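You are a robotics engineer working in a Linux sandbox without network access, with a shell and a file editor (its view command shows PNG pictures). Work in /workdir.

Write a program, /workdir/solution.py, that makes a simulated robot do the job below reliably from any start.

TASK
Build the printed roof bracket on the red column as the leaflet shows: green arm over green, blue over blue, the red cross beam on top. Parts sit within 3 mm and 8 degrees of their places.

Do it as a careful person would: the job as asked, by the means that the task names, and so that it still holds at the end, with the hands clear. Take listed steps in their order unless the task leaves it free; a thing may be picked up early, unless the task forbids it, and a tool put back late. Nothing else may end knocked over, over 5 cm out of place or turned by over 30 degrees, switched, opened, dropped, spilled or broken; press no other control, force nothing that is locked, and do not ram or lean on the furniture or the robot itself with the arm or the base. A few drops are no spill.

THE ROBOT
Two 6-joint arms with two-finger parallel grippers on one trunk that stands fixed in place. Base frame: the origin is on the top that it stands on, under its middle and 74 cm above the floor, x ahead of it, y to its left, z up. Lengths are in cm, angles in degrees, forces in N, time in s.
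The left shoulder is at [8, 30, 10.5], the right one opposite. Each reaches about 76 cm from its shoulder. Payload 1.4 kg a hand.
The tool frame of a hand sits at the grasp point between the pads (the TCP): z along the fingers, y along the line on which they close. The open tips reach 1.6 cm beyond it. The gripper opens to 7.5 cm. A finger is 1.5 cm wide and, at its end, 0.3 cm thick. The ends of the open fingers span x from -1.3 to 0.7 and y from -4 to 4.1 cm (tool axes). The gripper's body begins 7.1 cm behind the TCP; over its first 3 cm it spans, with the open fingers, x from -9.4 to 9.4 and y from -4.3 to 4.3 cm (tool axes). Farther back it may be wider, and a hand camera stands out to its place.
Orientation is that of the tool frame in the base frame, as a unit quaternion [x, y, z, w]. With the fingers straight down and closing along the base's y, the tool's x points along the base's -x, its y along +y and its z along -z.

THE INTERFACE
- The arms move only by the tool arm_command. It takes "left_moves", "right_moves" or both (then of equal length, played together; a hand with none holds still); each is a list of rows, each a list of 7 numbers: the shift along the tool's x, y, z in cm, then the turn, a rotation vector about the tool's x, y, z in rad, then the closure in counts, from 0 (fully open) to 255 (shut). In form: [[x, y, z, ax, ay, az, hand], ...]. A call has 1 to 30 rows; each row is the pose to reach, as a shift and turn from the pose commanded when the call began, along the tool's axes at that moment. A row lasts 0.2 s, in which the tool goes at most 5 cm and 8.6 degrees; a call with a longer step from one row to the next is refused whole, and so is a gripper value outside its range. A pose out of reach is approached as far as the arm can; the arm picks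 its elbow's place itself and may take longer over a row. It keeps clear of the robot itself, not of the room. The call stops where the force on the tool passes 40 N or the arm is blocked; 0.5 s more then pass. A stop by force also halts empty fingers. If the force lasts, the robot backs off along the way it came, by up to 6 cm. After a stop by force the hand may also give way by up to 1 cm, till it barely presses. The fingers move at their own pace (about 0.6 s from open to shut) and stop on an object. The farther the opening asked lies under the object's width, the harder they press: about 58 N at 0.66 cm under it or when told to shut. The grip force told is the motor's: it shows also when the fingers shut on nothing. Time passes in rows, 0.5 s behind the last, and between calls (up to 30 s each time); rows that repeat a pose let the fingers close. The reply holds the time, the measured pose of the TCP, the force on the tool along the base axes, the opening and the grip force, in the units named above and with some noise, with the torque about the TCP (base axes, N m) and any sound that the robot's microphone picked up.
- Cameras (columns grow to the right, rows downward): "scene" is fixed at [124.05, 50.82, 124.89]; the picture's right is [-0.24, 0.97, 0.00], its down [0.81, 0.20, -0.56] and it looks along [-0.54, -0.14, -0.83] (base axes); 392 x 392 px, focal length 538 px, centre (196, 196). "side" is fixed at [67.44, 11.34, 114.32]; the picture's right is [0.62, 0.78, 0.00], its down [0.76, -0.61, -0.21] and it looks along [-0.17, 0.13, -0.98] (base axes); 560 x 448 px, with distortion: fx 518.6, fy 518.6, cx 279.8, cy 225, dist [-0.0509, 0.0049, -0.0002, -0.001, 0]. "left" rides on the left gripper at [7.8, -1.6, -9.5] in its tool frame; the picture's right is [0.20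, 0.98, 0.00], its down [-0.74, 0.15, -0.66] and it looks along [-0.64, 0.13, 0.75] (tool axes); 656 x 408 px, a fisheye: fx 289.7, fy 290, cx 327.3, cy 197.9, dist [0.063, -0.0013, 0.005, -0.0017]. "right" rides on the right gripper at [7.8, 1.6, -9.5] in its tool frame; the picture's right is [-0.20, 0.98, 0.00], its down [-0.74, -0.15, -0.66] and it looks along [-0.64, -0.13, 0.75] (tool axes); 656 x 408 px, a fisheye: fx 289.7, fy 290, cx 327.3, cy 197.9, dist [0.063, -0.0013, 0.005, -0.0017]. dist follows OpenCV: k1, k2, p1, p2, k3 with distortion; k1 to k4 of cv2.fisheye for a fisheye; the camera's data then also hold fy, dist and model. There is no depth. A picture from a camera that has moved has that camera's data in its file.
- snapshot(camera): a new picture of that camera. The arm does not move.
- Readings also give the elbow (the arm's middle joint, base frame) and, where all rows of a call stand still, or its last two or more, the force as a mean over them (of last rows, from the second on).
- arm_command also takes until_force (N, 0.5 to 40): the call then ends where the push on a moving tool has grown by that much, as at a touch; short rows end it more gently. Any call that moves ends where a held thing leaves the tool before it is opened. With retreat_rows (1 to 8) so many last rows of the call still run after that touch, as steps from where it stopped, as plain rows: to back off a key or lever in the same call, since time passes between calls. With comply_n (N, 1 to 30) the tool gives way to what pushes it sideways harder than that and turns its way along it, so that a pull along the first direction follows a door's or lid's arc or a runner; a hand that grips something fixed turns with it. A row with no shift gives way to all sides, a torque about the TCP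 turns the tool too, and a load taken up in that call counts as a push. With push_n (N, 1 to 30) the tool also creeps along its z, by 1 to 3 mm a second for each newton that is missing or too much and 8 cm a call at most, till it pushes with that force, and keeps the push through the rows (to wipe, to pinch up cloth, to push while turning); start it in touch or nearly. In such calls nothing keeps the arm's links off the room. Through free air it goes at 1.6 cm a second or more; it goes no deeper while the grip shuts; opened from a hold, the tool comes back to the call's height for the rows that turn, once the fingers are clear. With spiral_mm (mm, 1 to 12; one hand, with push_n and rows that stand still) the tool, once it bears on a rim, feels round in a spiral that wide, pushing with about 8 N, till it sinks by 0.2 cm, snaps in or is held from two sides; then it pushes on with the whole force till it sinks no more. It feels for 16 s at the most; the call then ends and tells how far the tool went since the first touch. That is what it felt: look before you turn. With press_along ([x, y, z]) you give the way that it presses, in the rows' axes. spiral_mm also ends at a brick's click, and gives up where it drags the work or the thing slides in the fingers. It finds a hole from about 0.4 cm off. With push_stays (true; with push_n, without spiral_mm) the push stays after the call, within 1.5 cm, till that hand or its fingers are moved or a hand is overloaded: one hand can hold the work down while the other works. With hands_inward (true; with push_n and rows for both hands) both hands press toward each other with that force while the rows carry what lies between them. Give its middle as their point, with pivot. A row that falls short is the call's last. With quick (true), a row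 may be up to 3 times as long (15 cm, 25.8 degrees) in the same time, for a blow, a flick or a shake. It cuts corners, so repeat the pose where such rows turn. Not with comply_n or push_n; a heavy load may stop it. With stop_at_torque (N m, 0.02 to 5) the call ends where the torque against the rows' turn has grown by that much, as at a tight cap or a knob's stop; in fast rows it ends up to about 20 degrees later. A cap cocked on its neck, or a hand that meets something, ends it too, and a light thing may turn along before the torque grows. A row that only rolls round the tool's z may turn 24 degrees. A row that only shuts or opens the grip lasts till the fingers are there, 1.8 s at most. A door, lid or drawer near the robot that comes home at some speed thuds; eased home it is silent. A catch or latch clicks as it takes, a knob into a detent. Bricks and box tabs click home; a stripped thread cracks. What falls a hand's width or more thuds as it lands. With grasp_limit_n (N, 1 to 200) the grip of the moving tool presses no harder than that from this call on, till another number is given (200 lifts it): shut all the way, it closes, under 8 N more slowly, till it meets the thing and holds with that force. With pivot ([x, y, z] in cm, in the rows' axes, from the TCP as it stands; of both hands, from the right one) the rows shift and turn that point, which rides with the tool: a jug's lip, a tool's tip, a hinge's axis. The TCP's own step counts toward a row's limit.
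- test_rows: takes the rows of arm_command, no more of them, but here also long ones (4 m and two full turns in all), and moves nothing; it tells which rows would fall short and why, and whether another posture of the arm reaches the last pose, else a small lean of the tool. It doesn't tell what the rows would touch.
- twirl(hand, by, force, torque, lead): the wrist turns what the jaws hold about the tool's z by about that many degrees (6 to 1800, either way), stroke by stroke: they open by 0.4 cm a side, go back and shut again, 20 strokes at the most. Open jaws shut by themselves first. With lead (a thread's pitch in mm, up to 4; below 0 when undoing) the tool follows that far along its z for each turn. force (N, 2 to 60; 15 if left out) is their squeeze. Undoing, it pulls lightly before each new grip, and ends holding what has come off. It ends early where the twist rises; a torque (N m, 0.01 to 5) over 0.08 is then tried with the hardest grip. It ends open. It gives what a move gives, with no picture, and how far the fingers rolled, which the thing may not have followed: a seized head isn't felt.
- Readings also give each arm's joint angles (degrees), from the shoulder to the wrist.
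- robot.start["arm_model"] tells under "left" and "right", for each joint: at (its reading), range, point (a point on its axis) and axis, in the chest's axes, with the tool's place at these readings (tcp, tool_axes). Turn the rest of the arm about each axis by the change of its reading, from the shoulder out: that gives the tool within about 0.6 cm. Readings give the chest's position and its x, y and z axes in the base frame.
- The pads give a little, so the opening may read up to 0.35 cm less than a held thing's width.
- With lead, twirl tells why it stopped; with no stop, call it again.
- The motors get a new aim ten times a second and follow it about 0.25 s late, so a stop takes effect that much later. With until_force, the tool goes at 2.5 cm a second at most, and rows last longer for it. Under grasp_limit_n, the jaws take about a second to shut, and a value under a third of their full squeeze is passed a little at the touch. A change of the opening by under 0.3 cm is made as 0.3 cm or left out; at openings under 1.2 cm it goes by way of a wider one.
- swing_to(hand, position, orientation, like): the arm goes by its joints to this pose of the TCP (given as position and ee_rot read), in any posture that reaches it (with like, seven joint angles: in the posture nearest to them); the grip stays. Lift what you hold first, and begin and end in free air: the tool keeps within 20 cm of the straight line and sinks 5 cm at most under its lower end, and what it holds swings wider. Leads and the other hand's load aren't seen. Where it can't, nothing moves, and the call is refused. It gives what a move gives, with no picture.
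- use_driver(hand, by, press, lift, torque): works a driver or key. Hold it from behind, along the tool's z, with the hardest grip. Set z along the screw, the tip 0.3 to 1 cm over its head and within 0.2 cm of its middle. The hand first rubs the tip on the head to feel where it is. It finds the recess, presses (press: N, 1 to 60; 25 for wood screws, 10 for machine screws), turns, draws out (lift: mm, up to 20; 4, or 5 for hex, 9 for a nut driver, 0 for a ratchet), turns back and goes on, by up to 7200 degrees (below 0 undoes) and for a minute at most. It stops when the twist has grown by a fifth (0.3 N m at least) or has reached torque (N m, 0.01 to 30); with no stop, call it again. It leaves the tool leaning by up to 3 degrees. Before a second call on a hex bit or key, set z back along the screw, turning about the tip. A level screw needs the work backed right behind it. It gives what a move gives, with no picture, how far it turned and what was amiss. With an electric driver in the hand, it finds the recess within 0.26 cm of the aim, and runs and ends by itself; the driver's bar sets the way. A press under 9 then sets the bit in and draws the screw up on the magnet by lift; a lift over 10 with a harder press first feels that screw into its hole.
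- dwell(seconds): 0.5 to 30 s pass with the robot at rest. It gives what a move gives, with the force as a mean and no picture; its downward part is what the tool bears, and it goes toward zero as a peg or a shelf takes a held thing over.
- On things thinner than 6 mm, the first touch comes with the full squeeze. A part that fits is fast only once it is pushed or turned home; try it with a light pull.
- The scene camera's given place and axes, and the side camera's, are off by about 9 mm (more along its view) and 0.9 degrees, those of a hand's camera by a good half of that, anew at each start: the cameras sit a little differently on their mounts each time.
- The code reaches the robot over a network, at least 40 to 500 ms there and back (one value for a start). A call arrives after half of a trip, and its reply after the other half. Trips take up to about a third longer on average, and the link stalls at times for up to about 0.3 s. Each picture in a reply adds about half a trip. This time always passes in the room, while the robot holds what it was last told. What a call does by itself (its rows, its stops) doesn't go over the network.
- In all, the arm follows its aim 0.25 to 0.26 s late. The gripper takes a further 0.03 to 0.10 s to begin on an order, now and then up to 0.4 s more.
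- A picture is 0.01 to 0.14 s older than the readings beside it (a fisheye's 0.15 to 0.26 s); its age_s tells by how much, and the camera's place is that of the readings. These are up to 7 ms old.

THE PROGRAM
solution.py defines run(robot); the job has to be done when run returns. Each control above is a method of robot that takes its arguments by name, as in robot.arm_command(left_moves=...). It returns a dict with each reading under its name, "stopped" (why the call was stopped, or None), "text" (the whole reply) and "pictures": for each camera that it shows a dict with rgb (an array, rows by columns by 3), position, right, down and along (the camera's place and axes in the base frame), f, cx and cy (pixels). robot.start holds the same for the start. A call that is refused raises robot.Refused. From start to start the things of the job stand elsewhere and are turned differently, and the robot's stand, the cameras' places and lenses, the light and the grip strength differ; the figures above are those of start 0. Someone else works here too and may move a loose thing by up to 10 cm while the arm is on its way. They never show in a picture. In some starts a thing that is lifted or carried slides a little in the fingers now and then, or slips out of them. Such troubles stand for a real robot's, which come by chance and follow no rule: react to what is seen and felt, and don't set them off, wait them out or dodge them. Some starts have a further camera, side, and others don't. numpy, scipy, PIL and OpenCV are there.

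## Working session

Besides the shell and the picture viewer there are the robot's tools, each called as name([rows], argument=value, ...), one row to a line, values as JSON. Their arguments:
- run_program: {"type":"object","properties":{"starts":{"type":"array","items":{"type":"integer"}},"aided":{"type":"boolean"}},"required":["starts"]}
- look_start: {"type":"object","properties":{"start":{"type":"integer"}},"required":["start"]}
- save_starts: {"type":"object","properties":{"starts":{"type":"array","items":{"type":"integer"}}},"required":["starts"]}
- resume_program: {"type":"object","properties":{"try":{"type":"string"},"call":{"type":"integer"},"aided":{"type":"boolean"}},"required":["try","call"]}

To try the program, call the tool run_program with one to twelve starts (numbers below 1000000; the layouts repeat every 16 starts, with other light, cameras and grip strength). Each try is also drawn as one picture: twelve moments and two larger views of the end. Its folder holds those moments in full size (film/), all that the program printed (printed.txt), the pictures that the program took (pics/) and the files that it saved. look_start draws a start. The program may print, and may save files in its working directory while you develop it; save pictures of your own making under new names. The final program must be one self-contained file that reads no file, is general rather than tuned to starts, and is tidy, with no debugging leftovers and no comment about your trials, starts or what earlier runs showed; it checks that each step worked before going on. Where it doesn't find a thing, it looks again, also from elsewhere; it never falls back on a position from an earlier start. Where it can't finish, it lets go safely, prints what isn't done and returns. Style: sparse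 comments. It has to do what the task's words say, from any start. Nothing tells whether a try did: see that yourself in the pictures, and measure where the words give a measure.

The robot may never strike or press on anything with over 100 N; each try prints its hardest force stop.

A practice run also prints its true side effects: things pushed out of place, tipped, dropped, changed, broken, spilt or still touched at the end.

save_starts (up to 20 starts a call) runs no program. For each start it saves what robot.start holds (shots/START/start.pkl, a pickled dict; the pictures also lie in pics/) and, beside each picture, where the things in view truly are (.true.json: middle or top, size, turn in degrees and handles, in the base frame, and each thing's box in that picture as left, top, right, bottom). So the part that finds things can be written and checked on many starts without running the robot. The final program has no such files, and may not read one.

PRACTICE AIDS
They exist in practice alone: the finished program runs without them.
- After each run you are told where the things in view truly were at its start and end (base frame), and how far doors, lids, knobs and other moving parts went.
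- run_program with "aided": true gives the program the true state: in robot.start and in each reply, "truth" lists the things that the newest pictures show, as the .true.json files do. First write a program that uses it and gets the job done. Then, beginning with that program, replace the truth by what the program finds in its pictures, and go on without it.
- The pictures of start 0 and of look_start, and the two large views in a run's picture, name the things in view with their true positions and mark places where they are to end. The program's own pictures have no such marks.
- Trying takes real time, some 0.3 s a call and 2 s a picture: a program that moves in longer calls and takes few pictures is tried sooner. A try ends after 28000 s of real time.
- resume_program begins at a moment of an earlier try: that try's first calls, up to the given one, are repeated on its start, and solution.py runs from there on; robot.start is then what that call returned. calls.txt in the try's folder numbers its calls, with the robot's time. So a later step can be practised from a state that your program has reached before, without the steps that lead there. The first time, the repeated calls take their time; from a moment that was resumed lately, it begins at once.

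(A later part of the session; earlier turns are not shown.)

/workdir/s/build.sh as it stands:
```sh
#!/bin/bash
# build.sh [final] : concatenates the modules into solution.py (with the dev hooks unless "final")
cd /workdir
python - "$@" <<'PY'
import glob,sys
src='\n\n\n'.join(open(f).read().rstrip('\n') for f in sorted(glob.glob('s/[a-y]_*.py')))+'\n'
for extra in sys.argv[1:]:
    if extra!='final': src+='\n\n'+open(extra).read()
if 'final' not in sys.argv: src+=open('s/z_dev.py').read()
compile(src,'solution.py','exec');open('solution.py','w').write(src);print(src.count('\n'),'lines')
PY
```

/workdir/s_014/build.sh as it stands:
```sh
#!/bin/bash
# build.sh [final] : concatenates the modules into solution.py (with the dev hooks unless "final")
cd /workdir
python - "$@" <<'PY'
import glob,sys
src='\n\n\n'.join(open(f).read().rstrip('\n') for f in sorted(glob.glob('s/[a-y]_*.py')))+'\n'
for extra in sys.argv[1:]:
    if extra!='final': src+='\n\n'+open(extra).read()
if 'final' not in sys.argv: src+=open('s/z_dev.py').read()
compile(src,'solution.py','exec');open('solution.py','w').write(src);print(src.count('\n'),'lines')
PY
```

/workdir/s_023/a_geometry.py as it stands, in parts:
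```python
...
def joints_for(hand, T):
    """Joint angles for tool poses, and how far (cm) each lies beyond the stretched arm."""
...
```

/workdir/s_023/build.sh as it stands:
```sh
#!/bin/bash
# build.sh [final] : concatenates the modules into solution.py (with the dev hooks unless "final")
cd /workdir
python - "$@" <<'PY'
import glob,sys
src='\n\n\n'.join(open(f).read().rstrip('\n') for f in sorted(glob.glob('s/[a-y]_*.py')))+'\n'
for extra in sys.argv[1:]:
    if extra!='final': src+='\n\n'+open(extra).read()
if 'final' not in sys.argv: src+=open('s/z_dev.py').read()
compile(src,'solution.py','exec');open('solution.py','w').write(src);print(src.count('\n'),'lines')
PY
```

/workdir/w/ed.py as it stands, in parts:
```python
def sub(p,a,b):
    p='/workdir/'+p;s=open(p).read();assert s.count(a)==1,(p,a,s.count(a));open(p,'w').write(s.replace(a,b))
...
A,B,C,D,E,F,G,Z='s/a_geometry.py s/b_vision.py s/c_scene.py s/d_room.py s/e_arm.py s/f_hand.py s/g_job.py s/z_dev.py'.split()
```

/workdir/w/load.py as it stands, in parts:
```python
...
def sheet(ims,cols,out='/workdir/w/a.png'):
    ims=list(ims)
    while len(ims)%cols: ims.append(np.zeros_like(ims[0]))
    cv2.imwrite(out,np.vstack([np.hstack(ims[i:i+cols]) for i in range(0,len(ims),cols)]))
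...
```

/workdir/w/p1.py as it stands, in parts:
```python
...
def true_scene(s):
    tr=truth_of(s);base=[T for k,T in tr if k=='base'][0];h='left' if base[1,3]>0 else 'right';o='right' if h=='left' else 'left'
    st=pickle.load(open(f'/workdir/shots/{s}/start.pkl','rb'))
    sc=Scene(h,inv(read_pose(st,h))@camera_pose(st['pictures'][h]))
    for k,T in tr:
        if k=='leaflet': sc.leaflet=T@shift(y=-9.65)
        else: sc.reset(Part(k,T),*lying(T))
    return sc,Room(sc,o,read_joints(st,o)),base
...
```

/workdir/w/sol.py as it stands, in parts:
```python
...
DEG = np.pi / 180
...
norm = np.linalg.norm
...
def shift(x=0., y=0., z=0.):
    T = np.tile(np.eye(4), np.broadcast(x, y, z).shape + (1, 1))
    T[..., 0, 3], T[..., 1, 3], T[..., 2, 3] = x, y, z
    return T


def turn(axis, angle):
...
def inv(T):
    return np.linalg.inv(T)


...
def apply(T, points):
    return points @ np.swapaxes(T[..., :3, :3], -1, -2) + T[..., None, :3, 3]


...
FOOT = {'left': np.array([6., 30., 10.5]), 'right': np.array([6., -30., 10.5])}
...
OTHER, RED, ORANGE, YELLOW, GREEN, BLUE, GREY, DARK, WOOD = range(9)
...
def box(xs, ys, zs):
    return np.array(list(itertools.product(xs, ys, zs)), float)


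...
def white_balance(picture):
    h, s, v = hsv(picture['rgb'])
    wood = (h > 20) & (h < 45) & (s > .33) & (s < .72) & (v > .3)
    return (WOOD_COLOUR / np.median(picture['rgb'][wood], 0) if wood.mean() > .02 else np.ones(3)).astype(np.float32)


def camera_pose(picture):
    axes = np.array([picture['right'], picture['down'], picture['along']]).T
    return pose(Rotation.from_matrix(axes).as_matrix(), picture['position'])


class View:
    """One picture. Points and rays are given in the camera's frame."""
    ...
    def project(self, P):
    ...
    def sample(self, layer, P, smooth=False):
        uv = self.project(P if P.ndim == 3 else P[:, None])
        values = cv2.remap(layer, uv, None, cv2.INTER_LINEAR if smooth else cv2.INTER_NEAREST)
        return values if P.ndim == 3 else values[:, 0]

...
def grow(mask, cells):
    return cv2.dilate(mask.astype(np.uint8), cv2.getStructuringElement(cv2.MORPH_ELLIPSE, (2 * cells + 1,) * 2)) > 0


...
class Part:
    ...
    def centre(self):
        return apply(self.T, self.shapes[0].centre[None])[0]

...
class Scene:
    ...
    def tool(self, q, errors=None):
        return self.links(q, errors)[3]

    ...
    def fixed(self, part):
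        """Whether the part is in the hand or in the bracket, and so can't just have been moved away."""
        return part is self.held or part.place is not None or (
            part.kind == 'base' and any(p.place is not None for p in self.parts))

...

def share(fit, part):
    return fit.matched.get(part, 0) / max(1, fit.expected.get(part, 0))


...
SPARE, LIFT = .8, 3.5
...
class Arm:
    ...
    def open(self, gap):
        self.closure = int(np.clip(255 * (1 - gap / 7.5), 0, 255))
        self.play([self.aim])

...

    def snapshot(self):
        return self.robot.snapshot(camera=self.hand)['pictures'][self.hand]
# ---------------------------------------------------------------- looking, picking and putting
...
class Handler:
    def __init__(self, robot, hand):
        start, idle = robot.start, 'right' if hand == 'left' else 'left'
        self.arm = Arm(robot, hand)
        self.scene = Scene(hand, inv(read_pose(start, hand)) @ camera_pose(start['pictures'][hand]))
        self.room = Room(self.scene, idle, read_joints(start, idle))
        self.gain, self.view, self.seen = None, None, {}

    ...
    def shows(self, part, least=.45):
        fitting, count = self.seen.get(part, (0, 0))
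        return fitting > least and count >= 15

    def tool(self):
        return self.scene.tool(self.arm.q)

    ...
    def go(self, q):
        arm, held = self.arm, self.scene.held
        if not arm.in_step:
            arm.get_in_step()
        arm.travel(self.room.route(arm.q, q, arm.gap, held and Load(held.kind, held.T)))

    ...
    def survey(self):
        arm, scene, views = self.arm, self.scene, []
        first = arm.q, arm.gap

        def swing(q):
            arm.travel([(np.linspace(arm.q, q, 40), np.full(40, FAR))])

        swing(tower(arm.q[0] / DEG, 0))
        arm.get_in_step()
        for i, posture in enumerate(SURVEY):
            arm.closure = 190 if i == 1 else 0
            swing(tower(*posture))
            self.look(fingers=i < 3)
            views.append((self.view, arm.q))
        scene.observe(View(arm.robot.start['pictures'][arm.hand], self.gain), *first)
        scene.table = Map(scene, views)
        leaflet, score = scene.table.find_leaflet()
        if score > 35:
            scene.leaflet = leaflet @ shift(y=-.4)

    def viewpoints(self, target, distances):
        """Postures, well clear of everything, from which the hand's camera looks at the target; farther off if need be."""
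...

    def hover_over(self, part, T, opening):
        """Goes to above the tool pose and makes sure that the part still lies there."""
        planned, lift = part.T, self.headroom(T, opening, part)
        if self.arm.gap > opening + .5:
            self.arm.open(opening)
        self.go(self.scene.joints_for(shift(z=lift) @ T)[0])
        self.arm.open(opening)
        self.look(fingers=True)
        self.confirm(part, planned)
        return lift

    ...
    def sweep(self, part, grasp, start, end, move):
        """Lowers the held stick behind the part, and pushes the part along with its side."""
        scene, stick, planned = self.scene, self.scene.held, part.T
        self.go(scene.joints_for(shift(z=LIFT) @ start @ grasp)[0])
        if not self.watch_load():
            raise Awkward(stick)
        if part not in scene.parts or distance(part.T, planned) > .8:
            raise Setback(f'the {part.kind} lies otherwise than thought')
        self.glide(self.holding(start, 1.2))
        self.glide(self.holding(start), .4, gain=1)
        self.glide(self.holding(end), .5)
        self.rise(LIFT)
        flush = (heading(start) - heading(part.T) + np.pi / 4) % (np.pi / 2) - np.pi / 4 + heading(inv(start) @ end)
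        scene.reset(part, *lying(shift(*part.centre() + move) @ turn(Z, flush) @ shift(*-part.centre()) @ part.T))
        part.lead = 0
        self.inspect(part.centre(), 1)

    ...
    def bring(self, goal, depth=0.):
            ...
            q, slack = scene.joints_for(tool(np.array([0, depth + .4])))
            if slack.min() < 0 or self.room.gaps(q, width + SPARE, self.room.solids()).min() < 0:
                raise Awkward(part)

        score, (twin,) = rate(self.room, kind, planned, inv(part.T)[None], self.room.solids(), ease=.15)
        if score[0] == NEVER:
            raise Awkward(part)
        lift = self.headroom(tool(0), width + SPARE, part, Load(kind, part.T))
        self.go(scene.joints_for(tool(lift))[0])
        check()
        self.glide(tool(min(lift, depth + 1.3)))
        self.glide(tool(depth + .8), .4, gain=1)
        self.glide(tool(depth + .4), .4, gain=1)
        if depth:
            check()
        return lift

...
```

View /workdir/w/a.png

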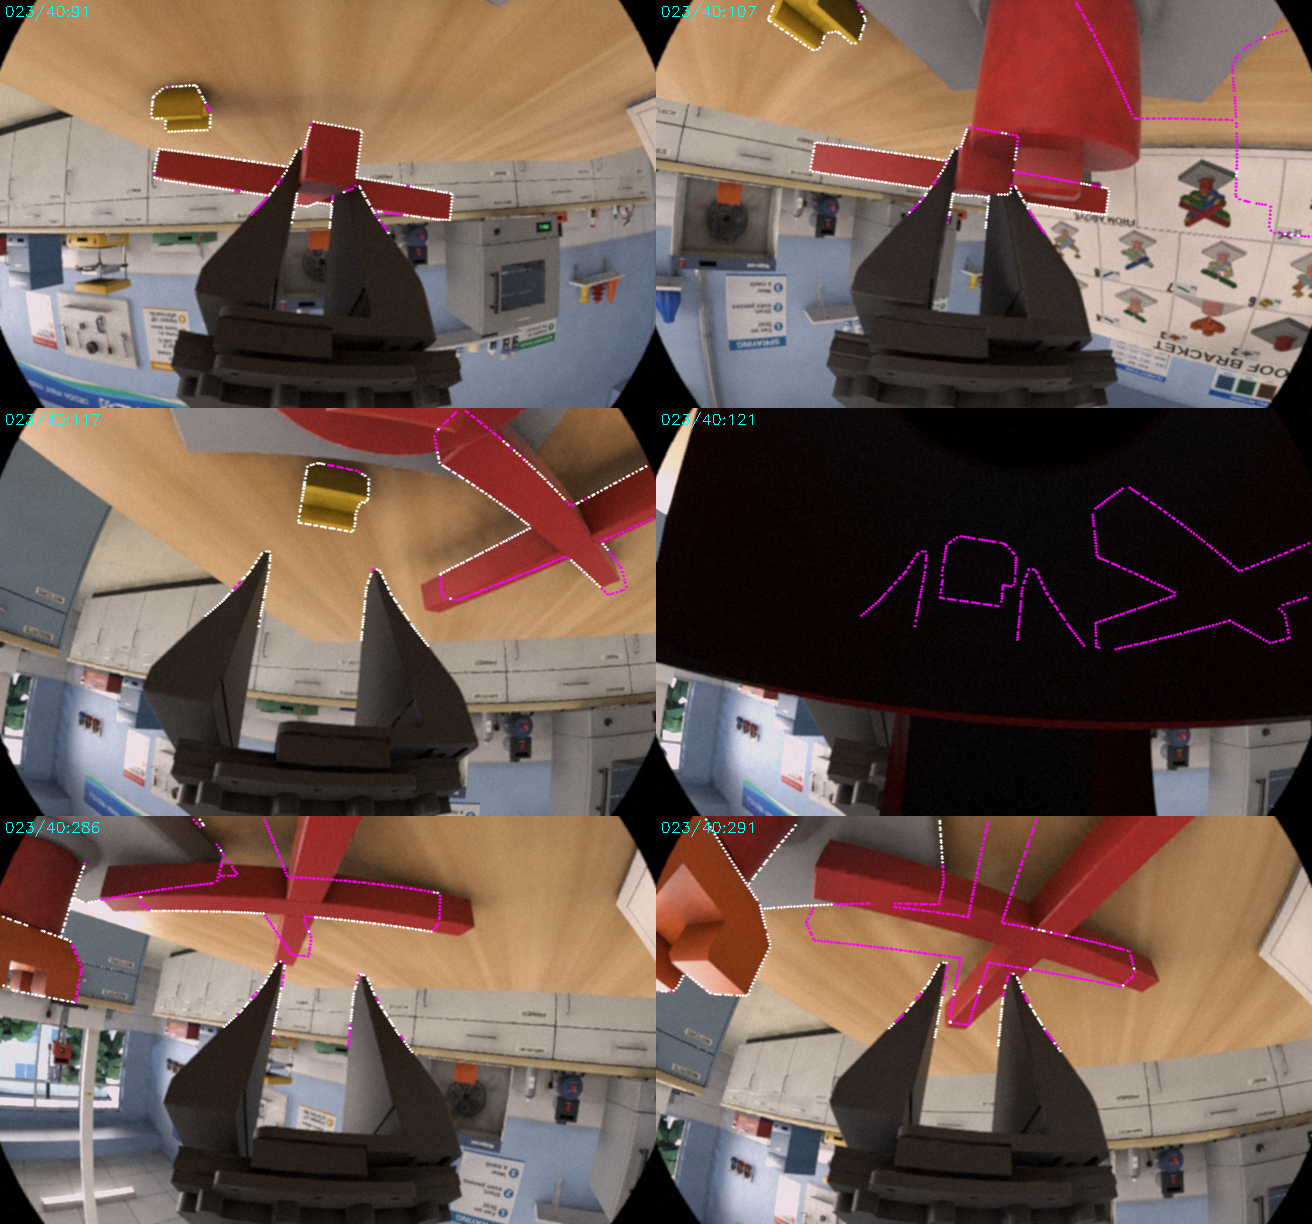

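```bash
cd /workdir && for d in runs/01[4-9]_* runs/02*_*; do n=$(grep -c "P:0.00/99" $d/dev.txt 2>/dev/null); m=$(grep -c ":0.00/99" $d/dev.txt 2>/dev/null); echo -n "${d#runs/}:$n/$m "; done; echo; cat w/mv.py; cat w/show.py | head -60; cat w/p1.py | head -40; ls runs/023_start40
```

```text
014_start0:1/1 014_start1:0/0 014_start2:2/12 014_start3:1/2 014_start4:0/1 014_start5:2/15 014_start6:0/1 014_start7:0/16 014_start8:0/0 014_start9:0/3 015_start0:0/0 015_start14:2/3 015_start15:0/0 015_start3:0/2 015_start5:8/15 015_start6:0/1 015_start7:0/2 015_start9:1/9 016_start14:1/4 016_start2:1/2 016_start4:4/5 016_start5:2/4 016_start7:0/0 016_start9:0/1 017_start17:0/1 017_start18:0/1 017_start19:0/2 017_start21:0/0 017_start23:0/1 017_start25:0/1 017_start26:0/2 017_start28:0/0 017_start29:0/2 017_start30:1/2 018_start18:1/7 018_start21:0/0 018_start25:0/1 018_start30:0/2 019_start18:0/0 019_start21:0/0 019_start24:0/2 019_start25:0/1 019_start30:0/2 020_start25:0/1 020_start30:0/2 021_start25:0/1 022_start25:2/3 022_start30:0/2 023_start34:0/1 023_start37:0/0 023_start40:9/21 023_start41:8/10 023_start46:0/1 
# mv.py run/start [names] : when things truly moved (aided runs)
from show import *
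names=sys.argv[2].split(',') if len(sys.argv)>2 else ['leaflet','column base']
for run in sys.argv[1].split(','):
    R=load_run(run.replace('/','_start'));last={}
    for n,l in enumerate(R[1]):
        if l[0]=='snapshot' and isinstance(l[2],dict):
            for x in l[2].get('truth') or []:
                if x['name'] in names:
                    v=np.r_[x['centre'],x['yaw']];o=last.get(x['name'])
                    if o is not None and (np.abs(v-o[1])>(.06,.06,.06,.7)).any(): print(run,x['name'],'between',o[0],n+1,o[1],v-o[1])
                    if o is None or (np.abs(v-o[1])>(.06,.06,.06,.7)).any(): last[x['name']]=[n+1,v]
                    else: o[0]=n+1
# show.py RUN [-s scale] [-c x0,y0,x1,y1] [-n] idx... : pictures at the given log lengths with the believed outlines
from load import *
import argparse
def load_run(run):
    d=glob.glob(f'/workdir/runs/{run}*')[0] if not os.path.isdir(f'/workdir/runs/{run}') else f'/workdir/runs/{run}'
    return pickle.load(open(d+'/log.pkl','rb'))
def picture(LOG,n,hand):
    p=dict(LOG[n-1][2]['pictures'][hand]);p['rgb']=cv2.imdecode(p['rgb'],1);return p
def gain_of(LOG,hand):
    n=next(i for i,l in enumerate(LOG) if l[0]=='snapshot');return white_balance(picture(LOG,n+1,hand))
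def scene_at(R,n,before=False):
    st,LOG,ST,leaf,h=R
    S=[s for s in ST if s[0]<=n-before][-1]
    sc=Scene(h,inv(read_pose(st,h))@camera_pose(st['pictures'][h]));sc.leaflet=leaf;sc.errors=S[3].copy()
    for k,T,place,held in S[4]:
        p=Part(k,T);p.place=place;sc.reset(p,T,spread(T,(.1,.1,.1),(1,1,1)))
        if held: sc.held=p
    r=[l[2] for l in LOG[:n] if isinstance(l[2],dict) and h+'_position' in l[2]][-1]
    return sc,read_joints(r,h),r[h+'_finger_gap']
if __name__=='__main__':
    a=argparse.ArgumentParser();a.add_argument('run');a.add_argument('idx',nargs='+',type=int);a.add_argument('-s',type=float,default=1.)
    a.add_argument('-c',default=None);a.add_argument('-n',action='store_true');a.add_argument('-k',type=int,default=2);a=a.parse_args()
    R=load_run(a.run);g=gain_of(R[1],R[4]);ims=[]
    for n in a.idx:
        sc,q,gap=scene_at(R,n);v=View(picture(R[1],n,R[4]),g)
        im=cv2.resize(np.clip(v.image,0,255).astype(np.uint8)[:,:,::-1],None,fx=a.s,fy=a.s,interpolation=cv2.INTER_CUBIC) if a.n else overlay(v,sc,q,gap,a.s)
        if a.c: x0,y0,x1,y1=[int(int(x)*a.s) for x in a.c.split(',')];im=im[y0:y1,x0:x1]
        im=np.ascontiguousarray(im);cv2.putText(im,str(n),(4,16),0,.5,(255,255,0),1);ims.append(im)
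    sheet(ims,min(a.k,len(ims)))
from load import *
def true_scene(s):
    tr=truth_of(s);base=[T for k,T in tr if k=='base'][0];h='left' if base[1,3]>0 else 'right';o='right' if h=='left' else 'left'
    st=pickle.load(open(f'/workdir/shots/{s}/start.pkl','rb'))
    sc=Scene(h,inv(read_pose(st,h))@camera_pose(st['pictures'][h]))
    for k,T in tr:
        if k=='leaflet': sc.leaflet=T@shift(y=-9.65)
        else: sc.reset(Part(k,T),*lying(T))
    return sc,Room(sc,o,read_joints(st,o)),base
if __name__=='__main__':
  print({k:g.poses.shape[:2] for k,g in GRASPS.items()})
  for s in range(16):
    t=time.time();sc,room,base=true_scene(s)
    st=lambda n,skip=None:[x for i,p in enumerate(PLACES[:n]) if i!=skip for x in solids_of(p.kind,base@p.pose)]
    fixed=room.solids(sc.loose());W=[]
    for i,p in enumerate(PLACES):
        n=7 if 3<=i<7 else 13 if 9<=i<13 else i
        W.append(rate_grasps(room,p.kind,base@p.pose,fixed+st(n,i)).max(0)+GRASPS[p.kind].merits)
    print(s,'place',' '.join('%.1f'%w.max() for w in W))
    order={p.kind:i for i,p in enumerate(PLACES)};out=[]
    for p in sorted(sc.loose(),key=lambda p:order[p.kind]):
        r=norm(p.T[:2,3]-FOOT[sc.hand][:2])
        if p.kind=='block':
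            gone=[o for o in sc.loose() if order[o.kind]<3]
            a=rate_grasps(room,p.kind,p.T,room.solids([p])).max(0);b=rate_grasps(room,p.kind,p.T,room.solids([p]+gone)+st(7)).max(0)
            c=rate_grasps(room,p.kind,p.T,room.solids([o for o in sc.loose() if o.kind!='cross beam'])+st(13)).max(0)
            out.append('b%d:%s%s%s/%d%d'%(r,*['n' if x.max()>-9 else '-' for x in(a,b,c)],sum((b+W[i]).max()>-9 for i in range(3,7)),sum((c+W[i]).max()>-9 for i in range(9,13))))
        else:
            i=order[p.kind];gone=[o for o in sc.loose() if order[o.kind]<=i]
            a=rate_grasps(room,p.kind,p.T,room.solids([p])).max(0);b=rate_grasps(room,p.kind,p.T,room.solids(gone)+st(i)).max(0)
            out.append('%s%d:%s%s/%.1f'%(''.join(w[0] for w in p.kind.split()[:2]).upper(),r,*['n' if x.max()>-9 else '-' for x in(a,b)],(b+W[i]).max()))
    print('  ',' '.join(out).replace('-inf','X'),'t%.0f'%(time.time()-t))
calls.txt
dev.txt
film
film.png
log.pkl
pics
printed.txt
solution.py
```

View /workdir/w/mos_scene0.png

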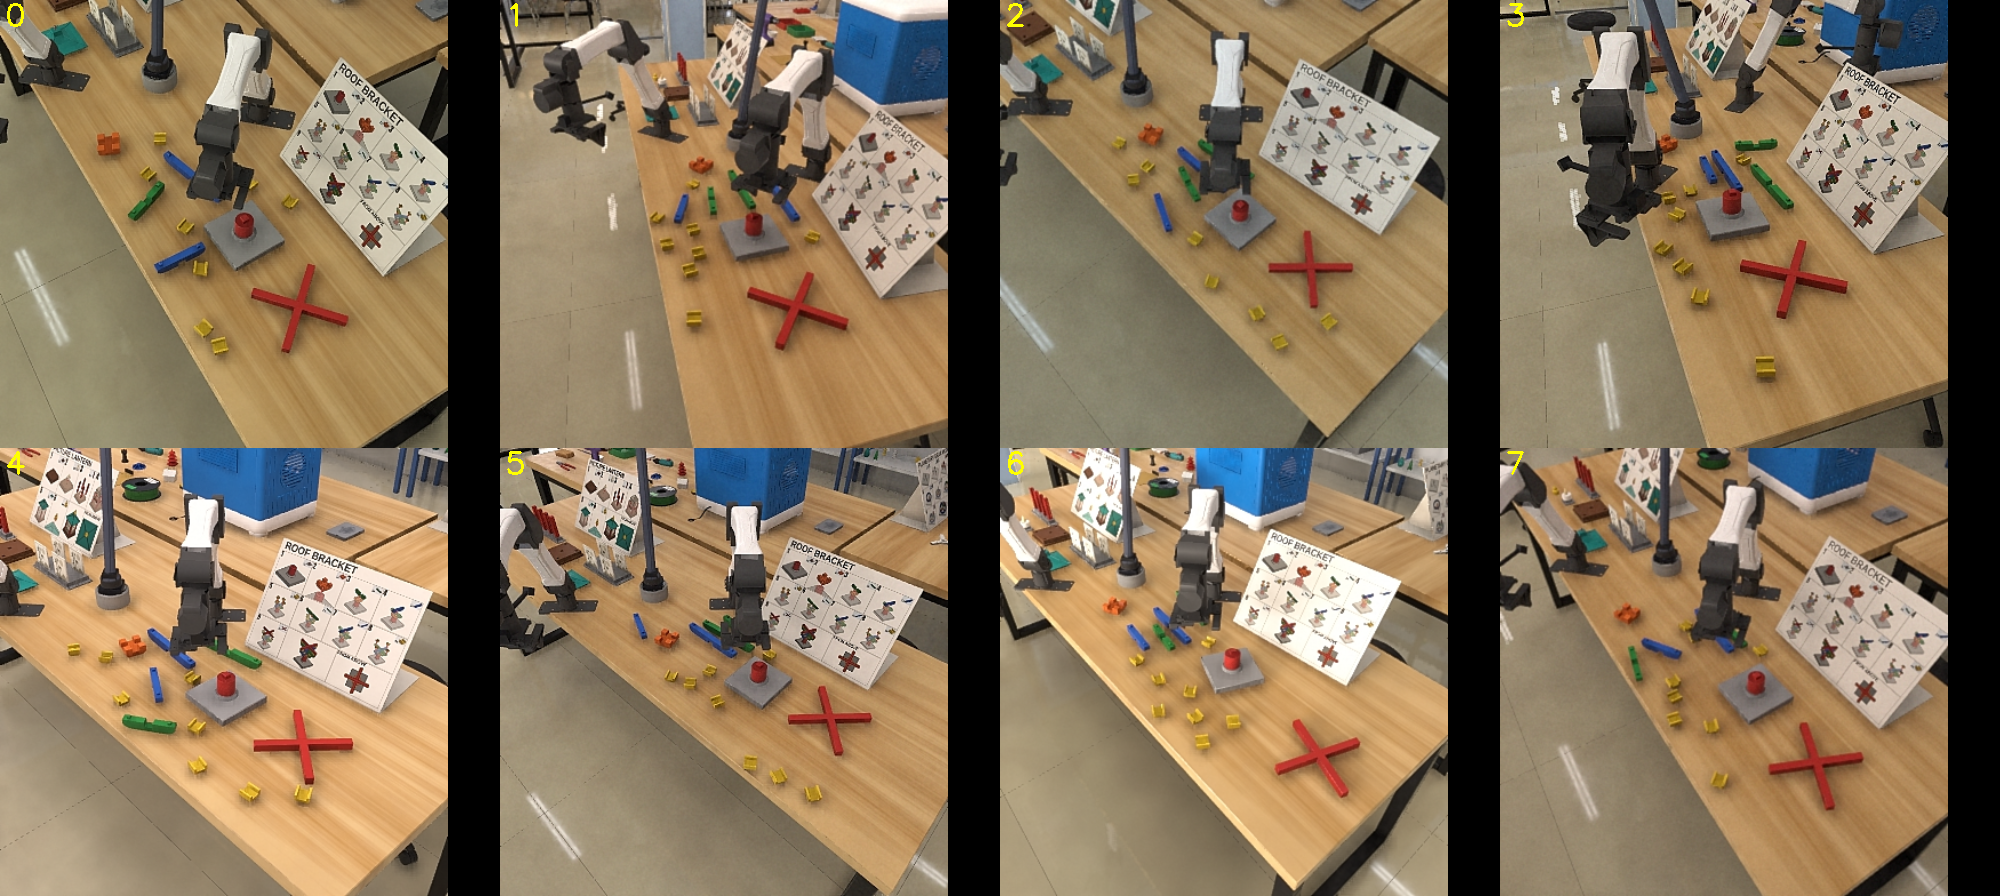

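```bash
cd /workdir/w && cat ed.py && cat load.py | head -40 && python - <<'E'
from ed import *
sub(C,'''def share(fit, part):''','''class Lookout:
    """The fixed camera, which shows when a part has left its place."""

    def __init__(self, picture, parts):
        self.gain, self.to_camera, self.margin = white_balance(picture), inv(camera_pose(picture)), 3
        view, middle = View(picture, self.gain), shift(*np.mean([p.centre() for p in parts], 0))
        marks = [(cv2.distanceTransform((view.labels != shape.colour).astype(np.uint8), cv2.DIST_L2, 5),
                  apply(p.T, shape.points[::5])) for p in parts for shape in p.shapes]
        for step in (1.2, .4, .15):
            x, y, yaw = box(*[np.arange(-4, 5) * step] * 3).T
            trials = self.to_camera @ middle @ shift(x, y) @ turn(Z, yaw * DEG) @ inv(middle)
            misses = sum(np.minimum(view.sample(away, apply(trials, points), True), 4).mean(1) for away, points in marks)
            self.to_camera = trials[misses.argmin()]

    def gone(self, picture, parts):
        """The parts in whose place the bare table shows. Each alarm makes it less touchy."""
        view = View(picture, self.gain)
        bare = (~grow(view.labels != WOOD, self.margin)).astype(np.uint8)
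        gone = [p for p in parts if view.sample(bare, apply(self.to_camera @ p.T, p.shapes[0].points)).mean() > .12]
        self.margin += bool(gone)
        return gone


def share(fit, part):''')
E
../s/build.sh; cat > u9.py <<'E'
from p1 import *
rng=np.random.default_rng(0);hits=Counter();n=Counter()
for s in range(36):
    sc,room,base=true_scene(s);pic=pickle.load(open(f'/workdir/shots/{s}/start.pkl','rb'))['pictures']['scene']
    F=shift(*FOOT[sc.hand][:2]);D=F@shift(*rng.normal(size=2)*.8)@turn(Z,rng.normal()*1.5*DEG)@inv(F)
    for p in sc.parts: p.T=shift(*rng.normal(size=2)*.2)@D@p.T
    t=time.time();L=Lookout(pic,sc.parts);t=time.time()-t
    v=View(pic,L.gain);out=[]
    for m in (1,2,3):
        bare=(~grow(v.labels!=WOOD,m)).astype(np.uint8)
        out.append(max((round(v.sample(bare,apply(L.to_camera@p.T,p.shapes[0].points)).mean(),2),p.kind[:5]) for p in sc.parts))
    h=0
    for p in sc.parts:
        for d in (3,5,8):
            a=rng.uniform(0,7);q=Part(p.kind,shift(d*np.cos(a),d*np.sin(a))@p.T);L.margin=3
            g=len(L.gone(pic,[q]));k=p.kind.split()[-1],d;hits[k]+=g;n[k]+=1;h+=g
    print(s,pic['rgb'].shape[0],'px/cm %.1f'%(pic['f']/norm(pic['position']-base[:3,3])),out,'t%.1f'%t,h)
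print({k:round(hits[k]/n[k],2) for k in n})
E
python u9.py | sed 's/np.float64//g'
```

```text
def sub(p,a,b):
    p='/workdir/'+p;s=open(p).read();assert s.count(a)==1,(p,a,s.count(a));open(p,'w').write(s.replace(a,b))
def between(p,a,b,new):
    p='/workdir/'+p;s=open(p).read();i=s.index(a);j=s.index(b,i+1) if b else len(s);open(p,'w').write(s[:i]+new+s[j:])
A,B,C,D,E,F,G,Z='s/a_geometry.py s/b_vision.py s/c_scene.py s/d_room.py s/e_arm.py s/f_hand.py s/g_job.py s/z_dev.py'.split()
import sys,time,pickle,json,glob,os
import numpy as np
np.set_printoptions(precision=2,suppress=True,linewidth=190)
SRC=''.join(open(f).read() for f in sorted(glob.glob('/workdir/s/[a-y]_*.py')))
open('/workdir/w/sol.py','w').write(SRC)
sys.path.insert(0,'/workdir/w')
from sol import *
import sol
NAME={'cap block':'cap','bearing block':'block','column base':'base'}
def truth_of(s):
    out={}
    for f in glob.glob(f'/workdir/shots/{s%16}/pics/*.true.json')+glob.glob(f'/workdir/shots/{s%16+16}/pics/*.true.json'):
        for x in json.load(open(f))['things']: out[(x['name'],tuple(x['centre']))]=x
    return [(NAME.get(x['name'],x['name']),shift(*x['centre'][:2])@turn(Z,x['yaw']*DEG)) for x in out.values()]
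def overlay(view,sc,q,gap,s=1.5,extra=[]):
    im=cv2.resize(np.clip(view.image,0,255).astype(np.uint8)[:,:,::-1],None,fx=s,fy=s,interpolation=cv2.INTER_CUBIC)
    b=sc.bodies(q,gap)+extra;e,c=view.outline(b,[i for i,x in enumerate(b) if x.part is not None])
    if len(c):
        off,ok=view.fine_border(e,c,1.5);ok=(ok&(np.abs(off)<1)).any(0)
        for (x,y),k in zip(view.project(e.rays),ok): cv2.circle(im,(int((x+.5)*s*16-8),int((y+.5)*s*16-8)),12,(255,255,255) if k else (255,0,255),-1,cv2.LINE_AA,4)
    return im
def sheet(ims,cols,out='/workdir/w/a.png'):
    ims=list(ims)
    while len(ims)%cols: ims.append(np.zeros_like(ims[0]))
    cv2.imwrite(out,np.vstack([np.hstack(ims[i:i+cols]) for i in range(0,len(ims),cols)]))
def compare(sc,s):
    tr=[t for t in truth_of(s) if t[0]!='leaflet'];pairs=[]
    for p in sc.parts:
        c=[T for k,T in tr if k==p.kind];T=min(c,key=lambda T:distance(T,p.T));pairs.append((p,T))
    A=np.array([p.T[:2,3] for p,T in pairs]);B=np.array([T[:2,3] for p,T in pairs]);ok=norm(A-B,axis=1)<6
    a,b=A[ok]-A[ok].mean(0),B[ok]-B[ok].mean(0);th=np.arctan2((a[:,0]*b[:,1]-a[:,1]*b[:,0]).sum(),(a*b).sum())
    G=shift(*B[ok].mean(0))@turn(Z,th)@shift(*-A[ok].mean(0))
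    return G,[(p.kind,*np.round(np.array(misfit(p.kind,G@p.T,T))/[1,DEG],1).tolist(),p.lead) for p,T in pairs]
2517 lines
0 392 px/cm 3.6 [((0.11), 'cap'), ((0.01), 'cap'), ((0.0), 'short')] t0.2 36
1 392 px/cm 3.4 [((0.17), 'block'), ((0.02), 'block'), ((0.0), 'short')] t0.2 40
2 392 px/cm 3.2 [((0.15), 'cap'), ((0.05), 'cap'), ((0.01), 'cap')] t0.2 41
3 392 px/cm 3.7 [((0.18), 'block'), ((0.07), 'block'), ((0.02), 'block')] t0.2 37
4 392 px/cm 3.7 [((0.24), 'base'), ((0.04), 'base'), ((0.0), 'short')] t0.2 40
5 392 px/cm 3.0 [((0.07), 'base'), ((0.0), 'short'), ((0.0), 'short')] t0.2 36
6 392 px/cm 3.1 [((0.31), 'cap'), ((0.2), 'cap'), ((0.13), 'cap')] t0.2 39
7 392 px/cm 3.4 [((0.23), 'block'), ((0.1), 'block'), ((0.02), 'block')] t0.2 37
8 392 px/cm 3.4 [((0.21), 'block'), ((0.14), 'block'), ((0.03), 'block')] t0.2 32
9 392 px/cm 4.2 [((0.19), 'cap'), ((0.07), 'cap'), ((0.02), 'cap')] t0.2 42
10 392 px/cm 3.1 [((0.15), 'block'), ((0.01), 'cap'), ((0.0), 'short')] t0.2 41
11 392 px/cm 3.4 [((0.08), 'block'), ((0.01), 'block'), ((0.0), 'short')] t0.2 37
12 392 px/cm 3.3 [((0.2), 'block'), ((0.03), 'cap'), ((0.0), 'short')] t0.2 42
13 392 px/cm 3.7 [((0.15), 'block'), ((0.04), 'block'), ((0.0), 'short')] t0.2 41
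14 392 px/cm 3.3 [((0.61), 'block'), ((0.46), 'block'), ((0.36), 'block')] t0.2 40
15 392 px/cm 3.1 [((0.13), 'base'), ((0.0), 'short'), ((0.0), 'short')] t0.2 35
16 392 px/cm 3.6 [((0.3), 'base'), ((0.15), 'base'), ((0.04), 'block')] t0.2 38
17 392 px/cm 3.3 [((0.29), 'base'), ((0.15), 'cap'), ((0.07), 'cap')] t0.2 39
18 392 px/cm 4.1 [((0.11), 'block'), ((0.01), 'cap'), ((0.0), 'short')] t0.2 44
19 392 px/cm 3.8 [((0.21), 'block'), ((0.04), 'block'), ((0.01), 'block')] t0.2 36
20 392 px/cm 3.6 [((0.07), 'block'), ((0.0), 'short'), ((0.0), 'short')] t0.2 39
21 392 px/cm 3.3 [((0.19), 'block'), ((0.1), 'block'), ((0.02), 'block')] t0.2 34
22 392 px/cm 4.0 [((0.19), 'block'), ((0.07), 'block'), ((0.0), 'short')] t0.2 43
23 392 px/cm 3.4 [((0.1), 'base'), ((0.01), 'base'), ((0.0), 'short')] t0.2 39
24 392 px/cm 2.9 [((0.17), 'block'), ((0.04), 'block'), ((0.0), 'short')] t0.2 40
25 392 px/cm 3.3 [((0.13), 'base'), ((0.02), 'base'), ((0.0), 'short')] t0.2 35
26 392 px/cm 3.0 [((0.12), 'block'), ((0.01), 'block'), ((0.0), 'short')] t0.2 37
27 392 px/cm 3.6 [((0.13), 'base'), ((0.01), 'base'), ((0.0), 'short')] t0.2 39
28 392 px/cm 3.3 [((0.12), 'base'), ((0.01), 'base'), ((0.0), 'short')] t0.2 44
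29 392 px/cm 3.8 [((0.35), 'block'), ((0.19), 'block'), ((0.09), 'block')] t0.2 39
30 392 px/cm 3.1 [((0.13), 'block'), ((0.04), 'block'), ((0.0), 'short')] t0.2 39
31 392 px/cm 3.1 [((0.16), 'block'), ((0.01), 'base'), ((0.0), 'short')] t0.2 37
32 392 px/cm 2.9 [((0.2), 'block'), ((0.05), 'base'), ((0.0), 'short')] t0.2 36
33 392 px/cm 3.1 [((0.18), 'block'), ((0.01), 'base'), ((0.0), 'short')] t0.2 40
34 392 px/cm 3.4 [((0.24), 'block'), ((0.07), 'block'), ((0.02), 'block')] t0.2 40
35 392 px/cm 3.7 [((0.21), 'base'), ((0.09), 'block'), ((0.03), 'block')] t0.2 37
{('base', 3): 0.94, ('base', 5): 0.97, ('base', 8): 0.92, ('cap', 3): 0.69, ('cap', 5): 0.89, ('cap', 8): 0.83, ('arm', 3): 0.68, ('arm', 5): 0.81, ('arm', 8): 0.81, ('block', 3): 0.92, ('block', 5): 0.9, ('block', 8): 0.83, ('beam', 3): 1.0, ('beam', 5): 1.0, ('beam', 8): 1.0}
```

```bash
cd /workdir/w && cat > u10.py <<'E'
from p1 import *
ims=[]
for s in map(int,sys.argv[1:]):
    sc,room,base=true_scene(s);pic=pickle.load(open(f'/workdir/shots/{s}/start.pkl','rb'))['pictures']['scene']
    L=Lookout(pic,sc.parts);v=View(pic,L.gain)
    im=np.clip(v.image,0,255).astype(np.uint8)[:,:,::-1].copy();im[v.labels==WOOD]=(200,220,230);im=cv2.resize(im,None,fx=2,fy=2,interpolation=0)
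    for p in sc.parts:
        for x,y in v.project(apply(L.to_camera@p.T,p.shapes[0].corners)): cv2.circle(im,(int(2*x+1),int(2*y+1)),1,(0,0,0),-1)
    ims.append(im[100:])
sheet(ims,2)
E
python u10.py 14 6
```

```text
(no output)
```

View /workdir/w/a.png

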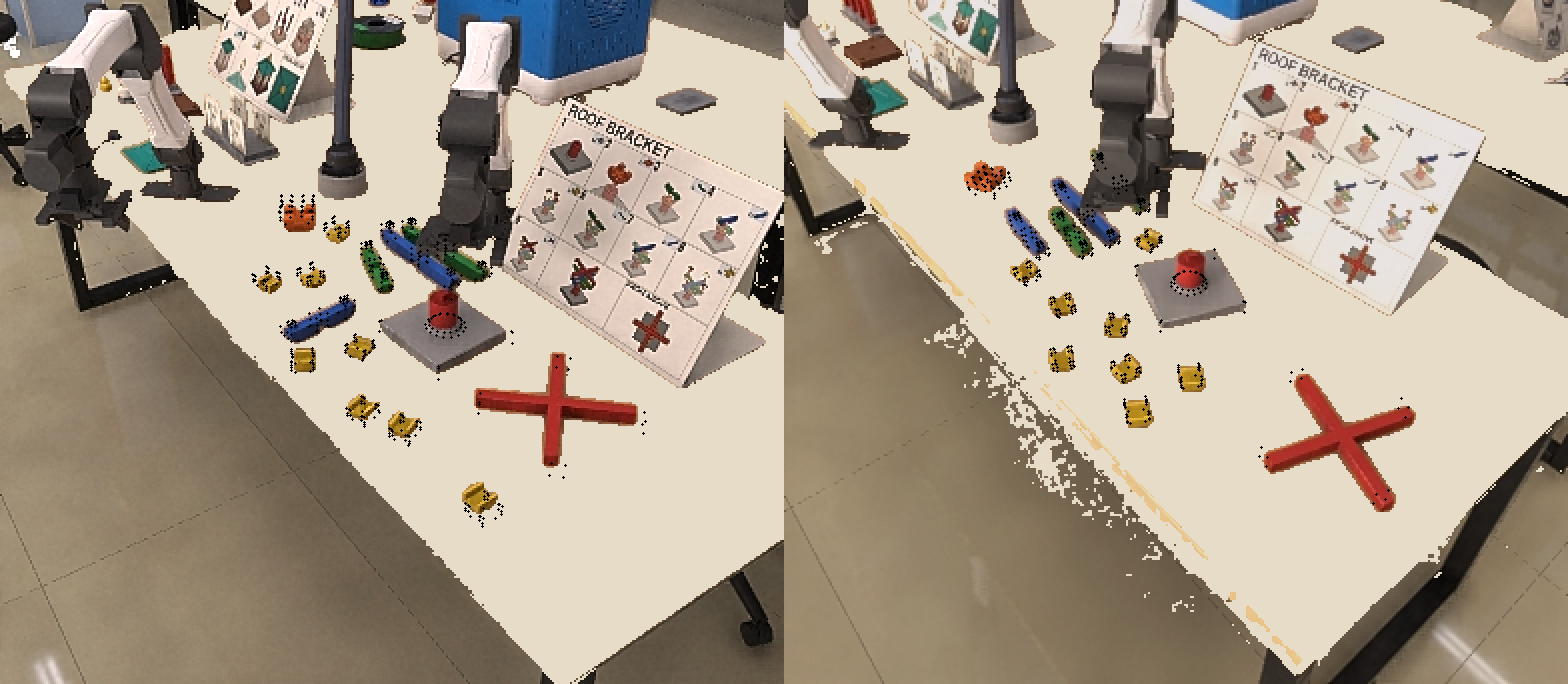

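```bash
cd /workdir/w && python - <<'E'
from ed import *
sub(C,'''        for step in (1.2, .4, .15):
            x, y, yaw = box(*[np.arange(-4, 5) * step] * 3).T
            trials = self.to_camera @ middle''','''        for step in (1.5, .6, .25, .1):
            x, y, yaw, depth = (np.indices((7,) * 4).reshape(4, -1) - 3) * step
            trials = shift(z=2 * depth) @ self.to_camera @ middle''')
sub(C,".mean() > .12]",".mean() > .15]")
sub(E,'''    def snapshot(self):
        return self.robot.snapshot(camera=self.hand)['pictures'][self.hand]''','''    def snapshot(self, camera=None):
        return self.robot.snapshot(camera=camera or self.hand)['pictures'][camera or self.hand]''')
sub(F,"self.gain, self.view, self.seen = None, None, {}","self.gain, self.view, self.seen, self.lookout = None, None, {}, None")
sub(F,'''            scene.leaflet = leaflet @ shift(y=-.4)
''','''            scene.leaflet = leaflet @ shift(y=-.4)
        self.lookout = Lookout(arm.snapshot('scene'), scene.parts)
''')
sub(F,'''    def hover_over(self''','''    def approach(self, T):
        """Takes the tool to the pose, and makes sure that nothing has been moved meanwhile."""
        scene = self.scene
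        self.go(scene.joints_for(T)[0])
        gone = self.lookout.gone(self.arm.snapshot('scene'), [p for p in scene.parts if not scene.fixed(p)])
        if gone:
            raise Moved(gone[0])

    def hover_over(self''')
sub(F,"        self.go(self.scene.joints_for(shift(z=lift) @ T)[0])\n        self.arm.open","        self.approach(shift(z=lift) @ T)\n        self.arm.open")
sub(F,"self.go(scene.joints_for(shift(z=LIFT) @ start @ grasp)[0])","self.approach(shift(z=LIFT) @ start @ grasp)")
sub(F,"self.go(scene.joints_for(tool(lift))[0])","self.approach(tool(lift))")
E
grep -n "class Setback" -A32 ../s/a_geometry.py; python u9.py | sed 's/np.float64//g' | awk '{print $1,$9,$10,$11,$12}' | tr '\n' ';'
```

```text
19:class Setback(Exception):
20-    """A step didn't work out and has to be planned anew."""
21-
22-
23-class Lost(Setback):
24-    """A part doesn't show where it was."""
25-
26-    def __init__(self, part):
27-        super().__init__(f'the {part.kind} does not show where it was')
28-        self.part = part
29-
30-
31-class Jammed(Setback):
32-    """A part doesn't sink into its place."""
33-
34-
35-class Awkward(Setback):
36-    def __init__(self, part):
37-        super().__init__(f'the {part.kind} cannot be put there as it is held')
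38-
39-
40-class Stuck(Exception):
41-    """The job can't be finished."""
42-
43-
44-# ---------------------------------------------------------------- poses
45-
46-def shift(x=0., y=0., z=0.):
47-    T = np.tile(np.eye(4), np.broadcast(x, y, z).shape + (1, 1))
48-    T[..., 0, 3], T[..., 1, 3], T[..., 2, 3] = x, y, z
49-    return T
50-
51-
0 ((0.0), 'short')] t0.7 35;1 ((0.0), 'short')] t0.9 38;2 ((0.0), 'short')] t0.8 41;3 ((0.01), 'block')] t0.9 36;4 ((0.0), 'short')] t0.7 39;5 ((0.0), 'short')] t0.9 36;6 ((0.01), 'cap')] t0.7 37;7 ((0.0), 'short')] t0.7 37;8 ((0.0), 'short')] t0.7 30;9 ((0.01), 'cap')] t0.8 42;10 ((0.0), 'short')] t0.8 41;11 ((0.0), 'short')] t0.8 37;12 ((0.0), 'short')] t0.7 42;13 ((0.0), 'short')] t0.7 41;14 ((0.0), 'short')] t0.7 41;15 ((0.0), 'short')] t0.6 32;16 ((0.0), 'short')] t0.7 36;17 ((0.0), 'short')] t0.7 38;18 ((0.0), 'short')] t0.6 43;19 ((0.0), 'short')] t0.7 35;20 ((0.0), 'short')] t0.6 37;21 ((0.0), 'short')] t0.8 32;22 ((0.0), 'short')] t0.7 43;23 ((0.0), 'short')] t0.9 39;24 ((0.0), 'short')] t0.8 36;25 ((0.0), 'short')] t0.7 34;26 ((0.0), 'short')] t0.9 37;27 ((0.0), 'short')] t0.9 38;28 ((0.0), 'short')] t0.8 40;29 ((0.0), 'short')] t0.8 39;30 ((0.0), 'short')] t0.6 39;31 ((0.0), 'short')] t0.6 36;32 ((0.0), 'short')] t0.9 36;33 ((0.0), 'short')] t0.6 39;34 ((0.0), 'short')] t0.7 39;35 ((0.0), 'short')] t0.6 36;{('base', 0.92, ('cap', 3): 0.64,;
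```

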